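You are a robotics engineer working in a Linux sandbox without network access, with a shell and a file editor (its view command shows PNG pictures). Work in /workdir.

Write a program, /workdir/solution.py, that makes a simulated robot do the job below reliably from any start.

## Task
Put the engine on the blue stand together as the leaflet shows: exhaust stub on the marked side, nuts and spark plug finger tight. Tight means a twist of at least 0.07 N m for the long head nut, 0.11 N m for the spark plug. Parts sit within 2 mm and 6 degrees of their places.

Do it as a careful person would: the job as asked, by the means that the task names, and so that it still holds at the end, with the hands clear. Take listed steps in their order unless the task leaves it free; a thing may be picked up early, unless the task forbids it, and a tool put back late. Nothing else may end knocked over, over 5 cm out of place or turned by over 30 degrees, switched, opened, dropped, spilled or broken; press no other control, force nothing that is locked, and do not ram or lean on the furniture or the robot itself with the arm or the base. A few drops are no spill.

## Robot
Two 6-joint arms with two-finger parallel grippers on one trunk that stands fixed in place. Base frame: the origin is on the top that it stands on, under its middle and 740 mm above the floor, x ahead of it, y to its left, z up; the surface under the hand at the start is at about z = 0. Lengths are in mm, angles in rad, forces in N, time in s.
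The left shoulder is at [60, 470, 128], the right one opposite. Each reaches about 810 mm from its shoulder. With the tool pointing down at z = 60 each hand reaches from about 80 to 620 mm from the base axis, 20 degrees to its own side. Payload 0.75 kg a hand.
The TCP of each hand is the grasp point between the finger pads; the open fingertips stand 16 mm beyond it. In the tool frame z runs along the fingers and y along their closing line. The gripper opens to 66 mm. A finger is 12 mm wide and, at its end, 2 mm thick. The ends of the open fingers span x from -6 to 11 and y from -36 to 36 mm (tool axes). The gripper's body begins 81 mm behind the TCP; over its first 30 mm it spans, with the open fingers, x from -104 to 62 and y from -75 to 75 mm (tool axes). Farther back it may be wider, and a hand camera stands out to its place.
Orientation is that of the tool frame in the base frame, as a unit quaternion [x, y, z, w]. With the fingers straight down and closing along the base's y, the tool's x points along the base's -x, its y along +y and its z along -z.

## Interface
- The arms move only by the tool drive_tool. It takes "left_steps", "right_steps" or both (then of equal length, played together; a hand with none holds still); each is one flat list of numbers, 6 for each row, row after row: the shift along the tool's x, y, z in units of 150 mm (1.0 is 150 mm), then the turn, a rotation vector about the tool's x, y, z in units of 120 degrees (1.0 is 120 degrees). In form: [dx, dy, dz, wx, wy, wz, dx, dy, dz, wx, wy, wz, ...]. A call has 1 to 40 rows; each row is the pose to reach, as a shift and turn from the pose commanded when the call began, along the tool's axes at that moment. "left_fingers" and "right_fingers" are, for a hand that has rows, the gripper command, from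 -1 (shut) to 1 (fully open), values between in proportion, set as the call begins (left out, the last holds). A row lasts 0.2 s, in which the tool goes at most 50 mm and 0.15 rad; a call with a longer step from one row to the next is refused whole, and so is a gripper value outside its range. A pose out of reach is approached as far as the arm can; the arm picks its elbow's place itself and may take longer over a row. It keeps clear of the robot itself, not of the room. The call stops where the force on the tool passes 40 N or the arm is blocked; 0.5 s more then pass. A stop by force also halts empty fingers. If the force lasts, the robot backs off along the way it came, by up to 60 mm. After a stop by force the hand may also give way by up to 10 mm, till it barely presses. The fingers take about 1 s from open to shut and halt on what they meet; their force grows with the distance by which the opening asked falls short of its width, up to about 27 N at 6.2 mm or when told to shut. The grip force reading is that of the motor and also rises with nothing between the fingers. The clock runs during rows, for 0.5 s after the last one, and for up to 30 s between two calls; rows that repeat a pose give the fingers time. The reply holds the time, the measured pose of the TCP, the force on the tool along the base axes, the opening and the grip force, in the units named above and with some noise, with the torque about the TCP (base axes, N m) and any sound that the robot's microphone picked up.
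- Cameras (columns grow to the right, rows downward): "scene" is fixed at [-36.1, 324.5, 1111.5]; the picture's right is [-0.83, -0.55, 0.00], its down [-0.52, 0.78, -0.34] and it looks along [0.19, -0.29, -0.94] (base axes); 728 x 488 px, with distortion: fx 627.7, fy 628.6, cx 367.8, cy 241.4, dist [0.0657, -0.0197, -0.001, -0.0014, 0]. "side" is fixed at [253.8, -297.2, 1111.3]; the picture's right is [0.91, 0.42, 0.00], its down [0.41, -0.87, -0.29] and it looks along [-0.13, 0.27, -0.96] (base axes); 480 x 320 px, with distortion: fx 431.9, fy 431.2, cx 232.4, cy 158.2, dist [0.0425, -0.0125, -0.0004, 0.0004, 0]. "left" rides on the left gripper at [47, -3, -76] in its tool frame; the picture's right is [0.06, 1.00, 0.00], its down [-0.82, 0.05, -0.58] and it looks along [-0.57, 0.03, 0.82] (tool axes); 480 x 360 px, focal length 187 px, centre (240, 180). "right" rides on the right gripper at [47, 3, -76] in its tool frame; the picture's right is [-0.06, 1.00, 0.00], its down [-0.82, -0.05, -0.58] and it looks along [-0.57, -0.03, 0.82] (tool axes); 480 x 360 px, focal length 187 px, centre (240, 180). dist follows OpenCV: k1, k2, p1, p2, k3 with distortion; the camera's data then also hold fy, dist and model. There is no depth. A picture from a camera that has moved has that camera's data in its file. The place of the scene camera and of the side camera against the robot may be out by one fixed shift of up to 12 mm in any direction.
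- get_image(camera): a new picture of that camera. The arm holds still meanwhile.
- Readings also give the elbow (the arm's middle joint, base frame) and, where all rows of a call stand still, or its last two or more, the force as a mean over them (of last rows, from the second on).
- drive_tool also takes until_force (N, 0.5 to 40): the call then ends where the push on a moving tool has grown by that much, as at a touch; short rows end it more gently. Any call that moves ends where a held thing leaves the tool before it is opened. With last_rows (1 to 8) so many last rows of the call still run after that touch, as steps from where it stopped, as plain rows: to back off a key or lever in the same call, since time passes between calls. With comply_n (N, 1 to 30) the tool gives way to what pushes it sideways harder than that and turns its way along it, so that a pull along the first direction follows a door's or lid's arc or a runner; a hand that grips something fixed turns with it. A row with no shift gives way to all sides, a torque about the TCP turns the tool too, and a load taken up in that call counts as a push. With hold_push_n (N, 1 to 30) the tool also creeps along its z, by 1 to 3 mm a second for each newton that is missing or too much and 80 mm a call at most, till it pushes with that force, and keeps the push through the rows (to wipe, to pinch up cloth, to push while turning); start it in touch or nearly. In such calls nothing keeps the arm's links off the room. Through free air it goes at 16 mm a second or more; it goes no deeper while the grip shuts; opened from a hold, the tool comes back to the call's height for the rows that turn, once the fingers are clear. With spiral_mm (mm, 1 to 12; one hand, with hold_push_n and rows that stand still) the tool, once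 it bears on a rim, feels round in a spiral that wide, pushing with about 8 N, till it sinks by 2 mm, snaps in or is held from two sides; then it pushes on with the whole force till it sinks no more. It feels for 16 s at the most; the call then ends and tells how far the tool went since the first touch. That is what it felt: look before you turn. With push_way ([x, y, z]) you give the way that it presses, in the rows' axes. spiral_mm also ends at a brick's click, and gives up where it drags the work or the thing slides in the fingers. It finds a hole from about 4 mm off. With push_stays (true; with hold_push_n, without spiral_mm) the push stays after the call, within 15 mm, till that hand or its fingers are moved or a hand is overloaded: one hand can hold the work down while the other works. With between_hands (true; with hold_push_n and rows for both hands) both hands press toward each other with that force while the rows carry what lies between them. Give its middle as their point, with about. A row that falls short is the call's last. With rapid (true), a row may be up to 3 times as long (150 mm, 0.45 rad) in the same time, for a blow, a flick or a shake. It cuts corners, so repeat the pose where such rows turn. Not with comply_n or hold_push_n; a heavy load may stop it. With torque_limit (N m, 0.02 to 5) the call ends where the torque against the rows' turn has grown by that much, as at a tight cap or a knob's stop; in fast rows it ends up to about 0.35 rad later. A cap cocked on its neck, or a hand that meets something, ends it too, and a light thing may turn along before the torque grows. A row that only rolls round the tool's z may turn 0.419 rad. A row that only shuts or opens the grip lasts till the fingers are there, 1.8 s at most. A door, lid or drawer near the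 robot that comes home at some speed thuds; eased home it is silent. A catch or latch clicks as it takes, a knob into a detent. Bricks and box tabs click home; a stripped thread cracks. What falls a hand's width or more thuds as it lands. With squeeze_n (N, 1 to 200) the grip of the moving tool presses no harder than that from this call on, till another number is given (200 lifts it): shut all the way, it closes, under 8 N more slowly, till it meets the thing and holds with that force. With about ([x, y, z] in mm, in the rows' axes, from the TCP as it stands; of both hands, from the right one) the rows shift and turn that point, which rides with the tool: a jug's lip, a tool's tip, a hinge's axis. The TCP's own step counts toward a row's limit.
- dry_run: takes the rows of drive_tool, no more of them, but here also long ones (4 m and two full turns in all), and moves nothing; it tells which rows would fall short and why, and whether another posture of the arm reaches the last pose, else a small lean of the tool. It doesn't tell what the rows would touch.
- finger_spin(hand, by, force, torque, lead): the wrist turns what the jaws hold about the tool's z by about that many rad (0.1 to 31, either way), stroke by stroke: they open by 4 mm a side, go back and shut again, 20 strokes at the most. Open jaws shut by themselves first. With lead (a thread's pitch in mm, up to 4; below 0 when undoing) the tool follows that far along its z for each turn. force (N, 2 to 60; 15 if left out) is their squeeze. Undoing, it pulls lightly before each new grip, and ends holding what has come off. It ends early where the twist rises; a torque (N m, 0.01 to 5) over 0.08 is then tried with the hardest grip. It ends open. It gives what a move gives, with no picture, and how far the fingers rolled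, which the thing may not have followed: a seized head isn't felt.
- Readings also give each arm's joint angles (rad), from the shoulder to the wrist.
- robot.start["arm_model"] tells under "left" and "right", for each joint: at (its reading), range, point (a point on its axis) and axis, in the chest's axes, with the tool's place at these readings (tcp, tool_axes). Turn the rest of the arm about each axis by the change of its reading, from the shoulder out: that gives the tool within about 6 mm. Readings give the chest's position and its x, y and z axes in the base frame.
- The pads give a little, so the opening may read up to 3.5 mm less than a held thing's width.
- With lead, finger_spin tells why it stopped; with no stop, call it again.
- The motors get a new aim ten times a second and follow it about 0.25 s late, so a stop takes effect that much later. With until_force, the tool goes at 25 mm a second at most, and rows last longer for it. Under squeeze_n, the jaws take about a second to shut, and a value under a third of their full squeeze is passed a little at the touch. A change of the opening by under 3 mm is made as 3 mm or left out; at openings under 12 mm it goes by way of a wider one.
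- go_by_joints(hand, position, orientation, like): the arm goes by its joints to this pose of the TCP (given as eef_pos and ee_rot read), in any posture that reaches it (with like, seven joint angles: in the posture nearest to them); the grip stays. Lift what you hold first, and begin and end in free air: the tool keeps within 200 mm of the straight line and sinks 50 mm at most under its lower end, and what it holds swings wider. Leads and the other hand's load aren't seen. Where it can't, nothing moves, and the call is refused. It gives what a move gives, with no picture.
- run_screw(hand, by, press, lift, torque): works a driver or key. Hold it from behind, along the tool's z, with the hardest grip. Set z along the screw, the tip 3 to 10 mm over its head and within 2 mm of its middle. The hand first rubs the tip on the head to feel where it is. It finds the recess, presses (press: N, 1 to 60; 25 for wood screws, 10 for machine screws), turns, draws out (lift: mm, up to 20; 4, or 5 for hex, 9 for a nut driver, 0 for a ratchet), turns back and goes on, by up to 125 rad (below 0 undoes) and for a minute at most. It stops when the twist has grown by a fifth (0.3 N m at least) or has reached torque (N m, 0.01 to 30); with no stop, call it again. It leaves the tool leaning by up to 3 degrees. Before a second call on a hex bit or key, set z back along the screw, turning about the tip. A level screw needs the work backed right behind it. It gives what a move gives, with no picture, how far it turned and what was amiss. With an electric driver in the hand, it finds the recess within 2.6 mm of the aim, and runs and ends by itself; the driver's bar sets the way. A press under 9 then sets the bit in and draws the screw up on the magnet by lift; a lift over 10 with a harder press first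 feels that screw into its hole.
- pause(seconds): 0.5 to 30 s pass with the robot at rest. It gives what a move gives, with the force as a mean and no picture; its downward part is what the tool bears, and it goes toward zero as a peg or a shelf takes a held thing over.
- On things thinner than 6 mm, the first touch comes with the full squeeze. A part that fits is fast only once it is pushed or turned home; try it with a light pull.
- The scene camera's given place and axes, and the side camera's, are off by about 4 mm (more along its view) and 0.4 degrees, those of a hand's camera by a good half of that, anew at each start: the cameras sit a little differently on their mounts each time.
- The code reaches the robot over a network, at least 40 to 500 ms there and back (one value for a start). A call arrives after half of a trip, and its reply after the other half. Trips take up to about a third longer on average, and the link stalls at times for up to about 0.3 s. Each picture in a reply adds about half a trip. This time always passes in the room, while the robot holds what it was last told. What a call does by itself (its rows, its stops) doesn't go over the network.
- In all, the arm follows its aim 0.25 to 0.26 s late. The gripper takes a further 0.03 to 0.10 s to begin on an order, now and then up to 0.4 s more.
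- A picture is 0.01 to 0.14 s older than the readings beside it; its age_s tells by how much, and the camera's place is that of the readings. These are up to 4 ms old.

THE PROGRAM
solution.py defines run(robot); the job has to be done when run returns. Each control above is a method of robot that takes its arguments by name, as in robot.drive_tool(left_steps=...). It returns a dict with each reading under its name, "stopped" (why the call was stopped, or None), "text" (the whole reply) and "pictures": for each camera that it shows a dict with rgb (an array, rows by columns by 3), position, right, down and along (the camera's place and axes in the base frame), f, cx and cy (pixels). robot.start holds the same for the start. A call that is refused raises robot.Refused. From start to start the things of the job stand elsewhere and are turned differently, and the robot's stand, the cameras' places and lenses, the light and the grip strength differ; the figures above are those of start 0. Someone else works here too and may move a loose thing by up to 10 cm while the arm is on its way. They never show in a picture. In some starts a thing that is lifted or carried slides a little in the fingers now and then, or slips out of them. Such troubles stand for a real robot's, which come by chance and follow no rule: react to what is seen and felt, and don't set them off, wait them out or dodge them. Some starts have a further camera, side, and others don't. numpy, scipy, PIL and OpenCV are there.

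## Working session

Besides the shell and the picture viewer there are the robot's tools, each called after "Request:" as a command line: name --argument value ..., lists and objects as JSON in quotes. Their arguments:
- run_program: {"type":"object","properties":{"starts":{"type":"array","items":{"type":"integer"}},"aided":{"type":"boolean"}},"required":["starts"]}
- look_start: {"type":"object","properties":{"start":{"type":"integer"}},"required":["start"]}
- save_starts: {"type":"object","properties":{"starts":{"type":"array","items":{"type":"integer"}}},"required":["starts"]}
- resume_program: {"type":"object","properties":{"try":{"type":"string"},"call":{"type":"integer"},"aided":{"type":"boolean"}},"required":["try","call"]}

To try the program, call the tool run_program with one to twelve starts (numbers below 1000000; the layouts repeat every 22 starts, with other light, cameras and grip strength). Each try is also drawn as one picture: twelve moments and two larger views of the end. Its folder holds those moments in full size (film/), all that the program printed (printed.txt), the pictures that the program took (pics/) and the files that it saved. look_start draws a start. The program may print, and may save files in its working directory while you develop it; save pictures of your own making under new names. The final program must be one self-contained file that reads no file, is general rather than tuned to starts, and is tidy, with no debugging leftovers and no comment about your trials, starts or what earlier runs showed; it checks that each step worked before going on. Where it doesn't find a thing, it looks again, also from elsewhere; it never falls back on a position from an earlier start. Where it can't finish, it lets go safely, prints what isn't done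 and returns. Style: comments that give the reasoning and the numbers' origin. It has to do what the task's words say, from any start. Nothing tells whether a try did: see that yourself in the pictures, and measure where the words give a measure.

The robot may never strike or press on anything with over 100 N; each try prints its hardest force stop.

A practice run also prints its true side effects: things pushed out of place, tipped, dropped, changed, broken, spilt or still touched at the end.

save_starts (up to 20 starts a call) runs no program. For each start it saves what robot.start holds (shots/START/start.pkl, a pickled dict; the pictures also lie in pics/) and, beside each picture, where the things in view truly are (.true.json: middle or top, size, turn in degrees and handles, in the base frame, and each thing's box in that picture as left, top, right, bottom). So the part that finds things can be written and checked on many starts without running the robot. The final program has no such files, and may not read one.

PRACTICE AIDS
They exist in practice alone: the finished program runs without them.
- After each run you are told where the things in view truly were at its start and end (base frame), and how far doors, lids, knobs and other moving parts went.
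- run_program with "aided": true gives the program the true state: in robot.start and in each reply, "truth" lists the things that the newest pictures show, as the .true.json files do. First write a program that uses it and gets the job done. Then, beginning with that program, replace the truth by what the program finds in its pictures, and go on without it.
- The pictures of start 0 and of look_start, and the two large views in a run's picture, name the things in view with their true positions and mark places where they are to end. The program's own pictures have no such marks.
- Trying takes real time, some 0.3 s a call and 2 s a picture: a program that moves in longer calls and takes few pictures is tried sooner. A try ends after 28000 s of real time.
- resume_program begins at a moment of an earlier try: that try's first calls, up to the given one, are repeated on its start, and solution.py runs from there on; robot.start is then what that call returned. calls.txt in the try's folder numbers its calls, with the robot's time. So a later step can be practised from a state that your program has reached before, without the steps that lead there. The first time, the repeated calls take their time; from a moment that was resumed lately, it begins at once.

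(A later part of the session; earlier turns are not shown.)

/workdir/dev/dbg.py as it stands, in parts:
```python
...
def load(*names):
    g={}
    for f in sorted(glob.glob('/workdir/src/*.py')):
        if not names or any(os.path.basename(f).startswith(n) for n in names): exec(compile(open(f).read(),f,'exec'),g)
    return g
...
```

```bash
cd /workdir; cut -c1-150 runs/014_start22/printed.txt | tail -n +20 | grep -v 'see . crank' | head -150
```

```text
   #4 t40 l n7 by [-14.67  41.13 -82.11] miss [1.77 2.17 1.51] dq [-0.25 -0.21 -0.25 -0.63  0.38  0.2 ] F [ 1.8 -3.6  0.7]
   #6 t45 l n15 by [ -7.9  -81.15  -1.53] miss [-1.4  -0.85 -2.87] dq [-0.03  0.27  0.26  0.64 -0.03  0.16] F [-2.7  6.3 -3.6]
   #9 t54 l n32 by [ 92.1 450.2  91.8] miss [-0.4 -0.7  1.5] dq [ 0.36 -0.45  0.08 -0.26 -0.43 -0.54] F [ 1.5 -0.4  2.3]
   #10 t59 r n18 by [-59.94 304.54 -16.92] miss [-0.26  1.86 -5.68] dq [ 0.12  0.36  0.54 -0.04 -0.19  0.06] F [-1.9 -5.4 -2.9]
   #12 t64 r n9 by [ 16.07  12.29 -48.94] miss [ 3.33  0.11 -4.16] dq [-0.29  0.52 -0.08 -0.08  0.08  0.12] F [4.3 5.7 3.1]
   #15 t73 r n32 by [ -2.29  -5.58 -31.73] miss [ 0.49 -0.42  0.53] dq [-0.09 -0.14  0.14  0.04 -0.11 -0.56] F [3.  2.8 1.1]
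== mark dowel call 16 t 72.8
plan dowel 1 right 57.3 0.7367574679021527 25.000000000000004 -0.42261826174069955
   #17 t77 r fingers 19.4 -> 19.7 force 0.0 moved [-0.4 -0.  -0.8]
   #19 drive_tool: {} stopped in row 11 (right hand): the arm was blocked (upper arm on something outside); the commanded pose is now the measured one
   #19 t85 r n35 by [-170.73 -204.3  -167.16] miss [ 15.93  26.3  121.66] dq [ -1.34  -3.4  -22.56  -8.11  23.54  32.77] F [ 0.1 -0.9 -1.1]
Traceback (most recent call last):
  File "solution.py", line 1347, in run
    main(TAP[0])
    ~~~~^^^^^^^^
  File "solution.py", line 1367, in main
    job.take(plan, name)
    ~~~~~~~~^^^^^^^^^^^^
  File "solution.py", line 1177, in take
    hand.go(shift(0, 0, 45) @ world.where(name) @ plan.hold)
    ~~~~~~~^^^^^^^^^^^^^^^^^^^^^^^^^^^^^^^^^^^^^^^^^^^^^^^^^
  File "solution.py", line 954, in go
    self.travel(self.reading(T), **options)
    ~~~~~~~~~~~^^^^^^^^^^^^^^^^^^^^^^^^^^^^
  File "solution.py", line 951, in travel
    raise Trouble(f'the {self.side} arm was stopped: {self.arm.stopped}')
<run_path>.Trouble: the right arm was stopped: stopped in row 11 (right hand): the arm was blocked (upper arm on something outside); the commanded pos

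calls 19 robot s 84.6 real s 139 cpu 65
```

```bash
cd /workdir; python3 - <<'E'
import pickle,numpy as np
C=pickle.load(open('runs/014_start22/calls.pkl','rb'))
for c in C[-3:]: print(c[3]['text']); print()
E
ls runs/014_start22/film
```

```text
time_s: 76.9
left_eef_pos: [299.0, 469.3, 353.5]
left_ee_rot: [0.005, 1.0, 0.003, -0.003]
left_contact_force: [0.8, -0.1, 0.0]
left_mean force: [0.93, -0.31, 0.82]
left_torque: [0.01, 0.02, -0.02]
left_grip_width: 66.0
left_grasp_force: 0.0
left_joint angles: [0.009, -0.309, 0.0, 1.463, -0.009, 1.993, -0.005]
left_elbow: [25.7, 470.1, 432.0]
right_eef_pos: [228.9, -5.6, 251.7]
right_ee_rot: [0.315, 0.936, 0.069, -0.141]
right_contact_force: [1.3, 3.3, 1.0]
right_mean force: [2.1, 3.89, 1.19]
right_torque: [0.08, -0.06, -0.01]
right_grip_width: 19.7
right_grasp_force: 0.0
right_joint angles: [1.103, 0.429, 0.0, 0.922, 0.302, 1.686, 1.801]
right_elbow: [141.0, -309.9, 376.3]
right joints allow a turn about the tool's z of: [1.222, -4.712]
chest position: [0.2, -0.1, 128.1]
chest axes: [[1.0, 0.0, 0.0], [0.0, 1.0, 0.0], [0.0, 0.0, 1.0]]

time_s: 81.8
left_eef_pos: [298.8, 469.3, 353.7]
left_ee_rot: [0.005, 1.0, 0.003, -0.003]
left_contact_force: [0.5, 0.6, -0.6]
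left_torque: [0.01, 0.01, -0.02]
left_grip_width: 66.0
left_grasp_force: 0.0
left_joint angles: [0.009, -0.309, 0.0, 1.463, -0.009, 1.993, -0.005]
left_elbow: [25.7, 470.1, 432.0]
right_eef_pos: [115.5, -117.5, 245.1]
right_ee_rot: [-0.584, 0.783, 0.21, -0.031]
right_contact_force: [0.5, 3.1, 1.3]
right_torque: [-0.03, -0.03, -0.01]
right_grip_width: 19.7
right_grasp_force: 0.0
right_joint angles: [1.201, -0.147, 0.0, 1.738, 0.396, 1.382, -0.124]
right_elbow: [65.9, -455.9, 433.9]
right joints allow a turn about the tool's z of: [3.142, -2.793]
chest position: [0.2, -0.1, 128.1]
chest axes: [[1.0, 0.0, 0.0], [0.0, 1.0, 0.0], [0.0, 0.0, 1.0]]

time_s: 84.6
left_eef_pos: [299.1, 469.4, 353.7]
left_ee_rot: [0.004, 1.0, 0.004, -0.002]
left_contact_force: [0.8, 1.1, 0.6]
left_torque: [-0.02, 0.06, -0.04]
left_grip_width: 66.0
left_grasp_force: 0.1
left_joint angles: [0.009, -0.309, 0.0, 1.463, -0.009, 1.991, -0.005]
left_elbow: [24.8, 469.8, 431.9]
right_eef_pos: [74.1, -183.6, 206.2]
right_ee_rot: [0.845, -0.484, -0.221, -0.061]
right_contact_force: [0.1, -0.9, -1.1]
right_torque: [-0.04, -0.04, 0.07]
right_grip_width: 19.7
right_grasp_force: 0.1
right_joint angles: [1.239, -0.396, 0.0, 2.11, 0.436, 1.243, -0.967]
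right_elbow: [40.0, -527.8, 428.0]
right joints allow a turn about the tool's z of: [4.014, -2.094]
the right upper arm leant on something, up to 35 N
chest position: [0.2, -0.1, 128.1]
chest axes: [[1.0, 0.0, 0.0], [0.0, 1.0, 0.0], [0.0, 0.0, 1.0]]
hardest press of base, trunk or arm so far: 35 N
stops so far: 1
stopped in row 11 (right hand): the arm was blocked (upper arm on something outside); the commanded pose is now the measured one

00_0s.png
01_35s.png
02_41s.png
03_41s.png
04_51s.png
05_59s.png
06_64s.png
07_70s.png
08_77s.png
09_77s.png
10_85s.png
11_85s.png
```

View /workdir/runs/014_start22/film.png

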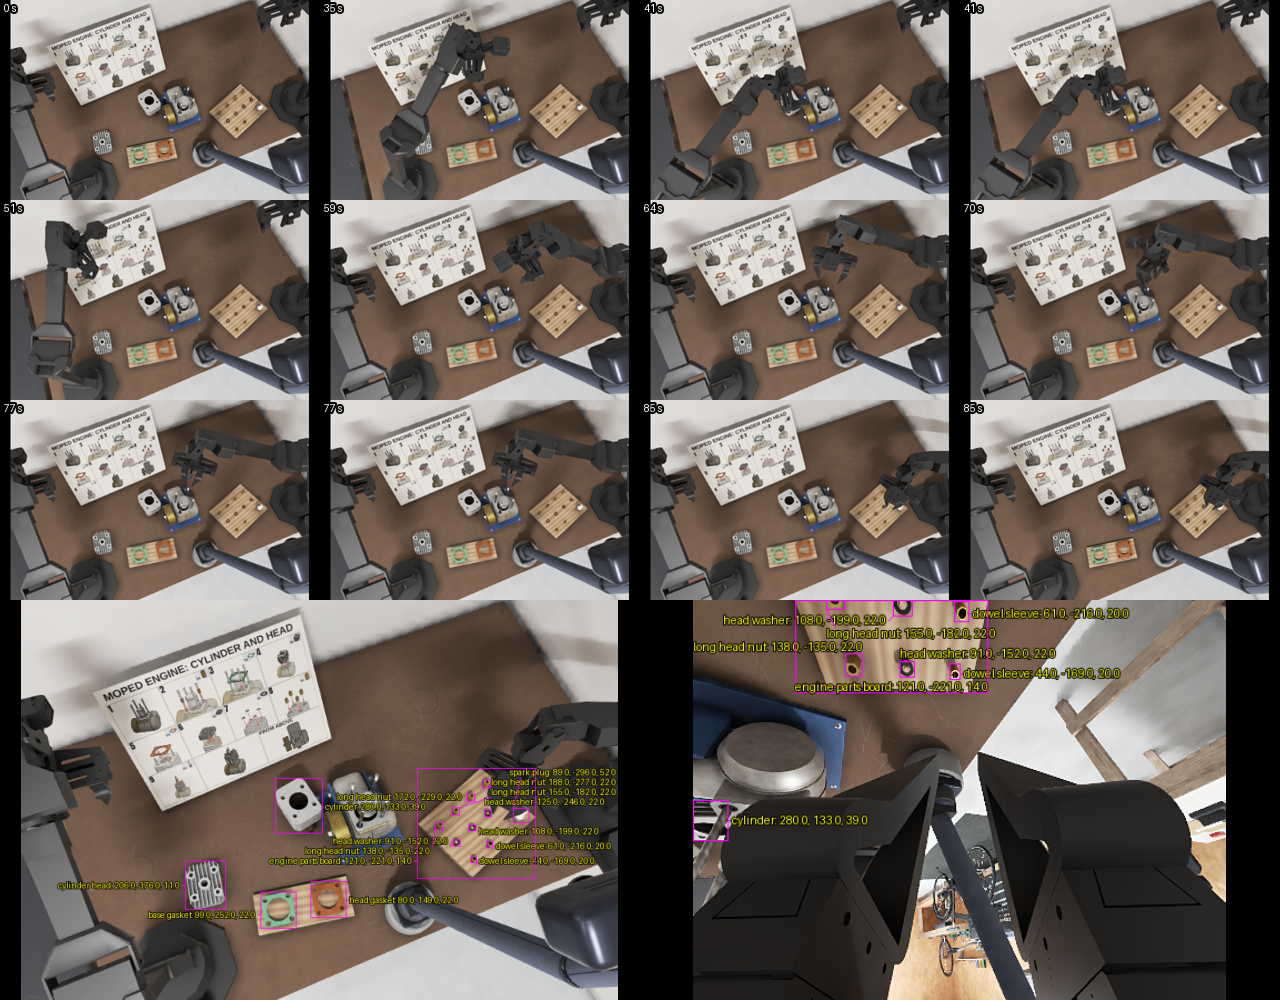

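```bash
cd /workdir; ls; ls src dev runs; wc -l src/*.py
```

```text
dev
pics
runs
shots
solution.py
src
start0
v
dev:
a1.py
a2.py
a3.py
a4.py
base0.py
build.py
cam.py
dbg.py
e1.py
e2.py
e3.py
e4.py
engT.pkl
f1.py
f2.py
fing.pkl
hooks.py
kin.py
l2.py
lay.py
m1.py
m2.py
m3.py
m4.py
m5.py
m6.py
m7.py
measure.py
mont.py
obs.pkl
off.py
q1.py
s1.py
s2.py
s3.py
show.py
t1.py
t2.py
x1.py
x2.py
x3.py

runs:
003_start0
004_start0
005_start0
006_start0
007_start22
008_start22
009_start22
010_start22
011_start22
012_start22
013_start22
014_start22

src:
10_geom.py
20_shape.py
25_parts.py
30_view.py
40_arm.py
50_world.py
60_hand.py
70_grips.py
80_job.py
   76 src/10_geom.py
  110 src/20_shape.py
  209 src/25_parts.py
  204 src/30_view.py
  113 src/40_arm.py
  194 src/50_world.py
   86 src/60_hand.py
  103 src/70_grips.py
  151 src/80_job.py
 1246 total
```

```bash
cd /workdir; cat src/10_geom.py src/20_shape.py src/25_parts.py
```

```text
import dataclasses
import functools
import itertools
import math
import numpy as np
import cv2
from scipy.spatial import ConvexHull
from scipy.spatial.transform import Rotation

# ------------------------------------------------------------------ poses
# A pose is a 4 x 4 matrix; lengths are in mm, angles in degrees unless a
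# name or a comment says rad.


def pose(p=(0, 0, 0), R=None):
    T = np.eye(4)
    T[:3, 3] = p
    if R is not None:
        T[:3, :3] = R
    return T


def shift(x=0., y=0., z=0.):
    return pose((x, y, z))


def turn(axis, degrees):
    c, s = math.cos(math.radians(degrees)), math.sin(math.radians(degrees))
    i, j = {'x': (1, 2), 'y': (2, 0), 'z': (0, 1)}[axis]
    T = np.eye(4)
    T[i, i], T[i, j], T[j, i], T[j, j] = c, -s, s, c
    return T


def inv(T):
    return pose(-T[:3, :3].T @ T[:3, 3], T[:3, :3].T)


def apply(T, points):
    return np.asarray(points, float) @ T[:3, :3].T + T[:3, 3]


def twist(v):
    """The pose of a shift v[:3] and a rotation vector v[3:] (rad)."""
    return pose(v[:3], cv2.Rodrigues(np.array(v[3:], float))[0])


def untwist(T):
    return np.r_[T[:3, 3], Rotation.from_matrix(T[:3, :3]).as_rotvec()]


def gap(A, B):
    """Distance and angle between two poses."""
    v = untwist(inv(A) @ B)
    return np.linalg.norm(v[:3]), math.degrees(np.linalg.norm(v[3:]))


def heading(T):
    return math.degrees(math.atan2(T[1, 0] - T[0, 1], T[0, 0] + T[1, 1]))


def lean(T):
    return math.degrees(math.acos(min(1., T[2, 2])))


def upright(x, y, z=0., yaw=0.):
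    return shift(x, y, z) @ turn('z', yaw)


def wrap(angle, period=360.):
    return (angle + period / 2) % period - period / 2


def spread(mm, degrees):
    """Standard deviations of a twist, from one or three numbers each."""
    return np.r_[np.broadcast_to(mm, 3), np.radians(np.broadcast_to(degrees, 3))].astype(float)


# ------------------------------------------------------------------ shapes

class Shape:
    """A thing as its visible edges, a few convex solids, and points on their skin.

    An edge point has a place, a direction and a sign: +1 where the picture is
    brighter to the left of the direction (seen from above), -1 where darker,
    0 where that depends on the light. The side of an upright rod is given by
    the rod's axis and a signed radius, since it moves with the viewpoint.
    """

    def __init__(self, pitch=2.5):
        self.pitch = pitch
        self.edges = np.zeros((0, 9))
        self.solids = []
        self.skin = np.zeros((0, 3))

    def _add(self, P, D, radius=0., sign=0, weight=1.):
        D = np.broadcast_to(D, P.shape)
        rest = np.tile([radius, sign, weight], (len(P), 1))
        self.edges = np.vstack([self.edges, np.c_[P, D / np.linalg.norm(D, axis=1)[:, None], rest]])

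    def _steps(self, length, least=2):
        n = max(least, int(round(length / self.pitch)))
        return (np.arange(n) + .5) / n

    def line(self, a, b, **kind):
        a, b = np.array(a, float), np.array(b, float)
        self._add(a + np.outer(self._steps(np.linalg.norm(b - a)), b - a), b - a, **kind)

    def circle(self, x, y, z, r, start=0, end=360, **kind):
        span = math.radians(end - start)
        a = math.radians(start) + span * self._steps(span * r, int(span * 2.6))
        self._add(np.c_[x + r * np.cos(a), y + r * np.sin(a), z + 0 * a],
                  np.c_[-np.sin(a), np.cos(a), 0 * a], **kind)

    def outline(self, hx, hy, r, z, x=0., y=0., **kind):
        """A level rectangle of half sizes hx, hy with corners of radius r."""
        for k, (sx, sy) in enumerate(((1, 1), (-1, 1), (-1, -1), (1, -1))):
            if r > 0:
                self.circle(x + sx * (hx - r), y + sy * (hy - r), z, r, 90 * k, 90 * k + 90, **kind)
        for s in (1, -1):
            self.line((x + s * hx, y - s * (hy - r), z), (x + s * hx, y + s * (hy - r), z), **kind)
            self.line((x + s * (hx - r), y + s * hy, z), (x - s * (hx - r), y + s * hy, z), **kind)

    def rod(self, x, y, r, z0, z1, solid=True, **kind):
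        for s in (1, -1):
            self.line((x, y, z0), (x, y, z1), radius=s * r, **kind)
        if solid:
            self.block(r, r, r, z0, z1, x, y)

    def block(self, hx, hy, r, z0, z1, x=0., y=0., place=np.eye(4)):
        """A solid with the plan of outline(), as planes n.p + d <= 0."""
        a = np.radians(np.arange(0, 360, 22.5 if r else 90))
        nx, ny = np.cos(a), np.sin(a)
        reach = abs(nx) * (hx - r) + abs(ny) * (hy - r) + r * .985 + nx * x + ny * y
        planes = np.vstack([np.c_[nx, ny, 0 * a, -reach], [0, 0, 1, -z1], [0, 0, -1, z0]])
        self.solids.append(planes @ inv(place))
        corners = [(x + sx * (hx - r) + r * c, y + sy * (hy - r) + r * s)
                   for sx, sy in ((1, 1), (-1, 1), (-1, -1), (1, -1)) for c, s in ((sx, 0), (0, sy))]
        posts = [np.linspace((*c, z0), (*c, z1), 2 + int((z1 - z0) / 15)) for c in set(corners)]
        self.skin = np.vstack([self.skin, apply(place, np.vstack(posts))])

    def hull(self, corners):
        """A convex solid from its corners."""
        corners = np.array(corners, float)
        hull = ConvexHull(corners)
        self.solids.append(np.unique(hull.equations.round(4), axis=0))
        seams = {tuple(sorted(face[[k, k - 1]])) for face in hull.simplices for k in range(3)}
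        points = [np.linspace(corners[i], corners[j], 2 + int(math.dist(corners[i], corners[j]) / 15)) for i, j in seams]
        self.skin = np.vstack([self.skin, np.unique(np.vstack(points).round(1), axis=0)])

    def join(self, other, T=np.eye(4)):
        e = other.edges.copy()
        e[:, :3], e[:, 3:6] = apply(T, e[:, :3]), e[:, 3:6] @ T[:3, :3].T
        self.edges = np.vstack([self.edges, e])
        self.solids += other.placed(T)
        self.skin = np.vstack([self.skin, apply(T, other.skin)])
        return self

    def placed(self, T):
        back = inv(T)
        return [planes @ back for planes in self.solids]


def hidden(points, solids, margin=.3):
    """Which points (camera frame) lie behind one of the solids, each shrunk by margin."""
    out = np.zeros(len(points), bool)
    for planes in solids:
        rate, at_eye = points @ planes[:, :3].T, planes[:, 3] + margin
        cross = -at_eye / np.where(abs(rate) < 1e-9, 1e-9, rate)
        enter = np.where(rate <= -1e-9, cross, 0).max(1)
        leave = np.where(rate > -1e-9, cross, 1).min(1)
        out |= enter < np.minimum(leave, 1)
    return out


def stacked(solids):
    """Solids as one array, filled up with copies of their first planes."""
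    most = max(map(len, solids))
    return np.array([np.vstack([p, np.repeat(p[:1], most - len(p), 0)]) for p in solids], np.float32)


def distance(points, solids):
    """From the nearest point to the nearest of the stacked solids; never overrated, below 0 inside."""
    if not len(points) or not len(solids):
        return math.inf
    return float((solids @ np.c_[points, np.ones(len(points))].T.astype(np.float32)).max(1).min())


# ------------------------------------------------------------------ the parts
# All sizes were measured by fitting these outlines to close pictures of the parts.
# Every loose part has its origin in the middle of its underside.

STUDS = [(24, 24), (-24, 24), (-24, -24), (24, -24)]
DOWEL_STUDS = [(-24, 24), (24, -24)]      # the two with a counterbore (leaflet, step 2)
DECK = 119.                               # height of the crankcase's deck above the bench
STUD_TOP = 102.8                          # above the deck, like all heights on the engine
CYLINDER_HEIGHT, HEAD_HEIGHT = 78., 22.
SPIGOT = 11.                              # the cylinder's collar below its flange sinks into the crankcase
STUB = shift(0, 0, 25) @ turn('x', 90)    # the exhaust stub's axis (z) in the cylinder


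def crankcase_shape():
    """Origin in the middle of the deck; x points away from the marked side, y to the flywheel."""
    s = Shape(2.5)
    s.outline(36, 34, 8.2, 0)
    s.block(36, 34, 8.2, -40, 0)
    s.circle(0, 0, 0, 23.5, sign=-1)
    for x, y in STUDS:
        s.rod(x, y, 3.2, 1, 84.2)
        s.rod(x, y, 3.45, 84.2, STUD_TOP - 2, weight=2)
        s.circle(x, y, 84.2, 3.45)
        s.circle(x, y, STUD_TOP, 2.2)
        s.block(2.2, 2.2, 2.2, 84, STUD_TOP, x, y)
    for x, y in DOWEL_STUDS:
        s.circle(x, y, 0, 6.55, sign=-1)
    s.rod(0, 0, 20, 14.8, 50.5)
    s.circle(0, 0, 52.7, 18)
    s.circle(0, 0, 14.8, 20)
    s.block(18, 18, 18, 15, 52.7)
    s.outline(85, 75, 0, 5 - DECK, x=25, weight=.4)
    s.block(50, 50, 50, -36, 52, place=shift(0, 0, -60) @ turn('x', 90))
    s.block(45, 45, 45, -70, -40, place=shift(0, 0, -60) @ turn('x', 90))
    s.block(45, 44, 8, -DECK, -35, x=58)
    return s


def gasket_shape(bore, hole):
    s = Shape(2)
    s.outline(32, 32, 7.7, .5)
    s.circle(0, 0, .5, bore)
    for x, y in STUDS:
        s.circle(x, y, .5, hole)
    return s


def cylinder_shape():
    s = Shape(2)
    top = CYLINDER_HEIGHT
    s.outline(35, 46, 14.5, top)
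    s.circle(0, 0, top, 20, sign=-1)
    for x, y in STUDS:
        s.circle(x, y, top, 4.35, sign=-1, weight=2)
    # The fins repeat every 7 mm and would match at the wrong level, so only the flange is drawn below.
    s.block(35, 46, 14.5, 33, top)
    s.outline(33, 33, 8, SPIGOT, weight=.5)
    s.block(33, 33, 8, SPIGOT, SPIGOT + 6)
    s.block(28, 28, 8, SPIGOT, 33)
    s.block(23, 23, 23, 0, SPIGOT)
    s.block(9.5, 9.5, 9.5, 28, 56, place=STUB)
    return s


def head_shape():
    s = Shape(2)
    top = HEAD_HEIGHT
    for x, y, hole, boss in [(0, 0, 6.95, 12.6)] + [(x, y, 3.95, 8.55) for x, y in STUDS]:
        s.circle(x, y, top, hole, sign=-1, weight=2)
        s.circle(x, y, top, boss, sign=1, weight=2)
        s.block(boss, boss, boss, 8, top, x, y)
    for k in range(-4, 5):
        half = 35.4 if abs(k) == 4 else 44.8
        s.outline(1.03, half, 0, top - .7, x=8.3 * k, sign=1, weight=.4)
        s.block(1.03, half, 0, 8, top - .7, x=8.3 * k)
    s.outline(35, 46, 14.4, 8.25, weight=.5)
    s.block(35, 46, 14.4, 0, 8.25)
    return s


def add_hexagon(s, flats, z0, z1):
    """A hexagonal prism with two of its flats facing x."""
    a = np.radians(30 + 60 * np.arange(7))
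    corners = np.c_[np.cos(a), np.sin(a)] * flats / math.sqrt(3)
    for p, q in zip(corners[:-1], corners[1:]):
        s.line((*p, z1), (*q, z1))
        s.line((*p, z0), (*q, z0))
        s.line((*p, z0), (*p, z1))
    s.hull([(*p, z) for p in corners[:6] for z in (z0, z1)])


def nut_shape():
    s = Shape(1.2)
    add_hexagon(s, 11, 0, 19.5)
    s.circle(0, 0, 19.5, 3.4, sign=-1, weight=2)
    return s


def dowel_shape():
    s = Shape(1.2)
    s.rod(0, 0, 4.7, 0, 15)
    s.circle(0, 0, 0, 4.7)
    s.circle(0, 0, 15, 4.7)
    s.circle(0, 0, 15, 3.5, sign=-1)
    return s


def washer_shape():
    s = Shape(1.2)
    s.circle(0, 0, 2, 7.05)
    s.circle(0, 0, 2, 3.7)
    s.block(7, 7, 7, .3, 2)
    return s


def plug_shape():
    s = Shape(1.5)
    add_hexagon(s, 20.8, 20.5, 32.8)
    s.rod(0, 0, 6.9, 1, 12)
    s.block(9, 9, 9, 12.4, 20.5)
    s.rod(0, 0, 5.6, 41, 60)
    s.rod(0, 0, 2.5, 63, 72.5)
    s.circle(0, 0, 72.5, 2.5)
    return s


def board_shape():
    """The bare parts board with its washer posts and the plug's socket."""
    s = Shape(3)
    s.outline(102, 80, 0, 12, sign=1)
    s.block(102, 80, 0, 0, 12)
    for x in (-75, -25, 25, 75):
        s.rod(x, -5, 5.5, 12, 21)
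    s.rod(60, -55, 13.9, 12, 28.4)
    s.circle(60, -55, 12, 13.9)
    s.circle(60, -55, 28.4, 13.9)
    return s


def rest_shape():
    s = Shape(4)
    s.outline(100, 42, 0, 12, sign=1, weight=.7)
    s.block(100, 42, 0, 0, 12)
    for x, y in itertools.product((-52, 52), (-28, 28)):
        s.block(20, 3, 0, 12, 20.7, x, y)
    return s


def leaflet_shape():
    """A tent of card that faces its own -y."""
    s = Shape(8)
    face = [(-210, -96.5, 0), (210, -96.5, 0), (210, 0, 265), (-210, 0, 265)]
    for k, weight in enumerate((2, 1, .3, 1)):
        s.line(face[k], face[(k + 1) % 4], sign=1, weight=weight)
    s.hull(face + [(-210, 96.5, 0), (210, 96.5, 0)])
    return s


@functools.lru_cache(maxsize=None)
def gripper_shape(width):
    """In the tool frame. The fingers' edges were fitted to the hand cameras' pictures at many widths."""
    s = Shape(2.5)
    for side in (1, -1):
        def at(points):
            return [(x, side * (y + width / 2), z) for x, y, z in points]
        s.line(*at([(8.9, -.1, 16.1), (.3, -.1, 16)]), sign=-side)
        s.line(*at([(-1.5, 0, 14.4), (-22.6, 5.9, -43.6)]), sign=-side)
        s.line(*at([(8.7, 2.3, 16), (16.2, 18.2, -21)]), sign=side)
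        waist = [(-14.4, 3.7, -21), (15.5, 3.7, -21), (16, 17.8, -21), (-14.4, 17.8, -21)]
        s.hull(at([(9.2, 0, 15.8), (-.9, 0, 15.8), (8.4, 1.9, 15.8), (-.9, 1.9, 15.8)] + waist))
        s.hull(at(waist + [(x, y, z) for x, z in ((27, -45), (-24, -50), (22, -81), (-22, -81)) for y in (6.5, 24)]))
    s.block(24, 75, 0, -112, -81)                     # rail
    s.block(32, 32, 0, -230, -112)                    # motor and wrist
    s.hull([(x, y, z) for x, z in ((-24, -115), (-24, -150), (-105, -100), (-105, -125), (-75, -150)) for y in (-23, 23)])  # bracket
    return s


def camera_shape():
    """The hand camera's housing; apart from the gripper, since it mustn't hide its own view."""
    s = Shape()
    s.hull([(x, y, z) for x, z in ((40, -76), (62, -72), (62, -105), (24, -105), (24, -90)) for y in (-14, 14)])
    return s


@functools.lru_cache(maxsize=None)
def robot_shape():
    """The mast and the arms' feet, in the base frame."""
    s = Shape()
    s.block(48, 48, 48, 0, 60)
    s.block(24, 24, 24, 60, 560)
    for y in (470, -470):
        s.block(105, 105, 70, 0, 25, 60, y)
        s.block(55, 55, 40, 25, 175, 60, y)
    return s


SHAPES = {'crankcase': crankcase_shape(), 'board': board_shape(), 'rest': rest_shape(), 'leaflet': leaflet_shape(),
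          'dowel': dowel_shape(), 'base gasket': gasket_shape(24.1, 5.45), 'cylinder': cylinder_shape(),
          'head gasket': gasket_shape(20.5, 4.2), 'head': head_shape(), 'washer': washer_shape(),
          'nut': nut_shape(), 'plug': plug_shape()}

# Where the small parts wait on the board and the gaskets on their rest.
ON_BOARD = ([('dowel', upright(x, -55, 12)) for x in (-75, -25)]
            + [('washer', upright(x, -5, 21.2)) for x in (-75, -25, 25, 75)]
            + [('nut', upright(x, 45, 12)) for x in (-75, -25, 25, 75)]
            + [('plug', upright(60, -55, 16, 90))])
ON_REST = [('base gasket', upright(-52, 0, 21)), ('head gasket', upright(52, 0, 21))]
```

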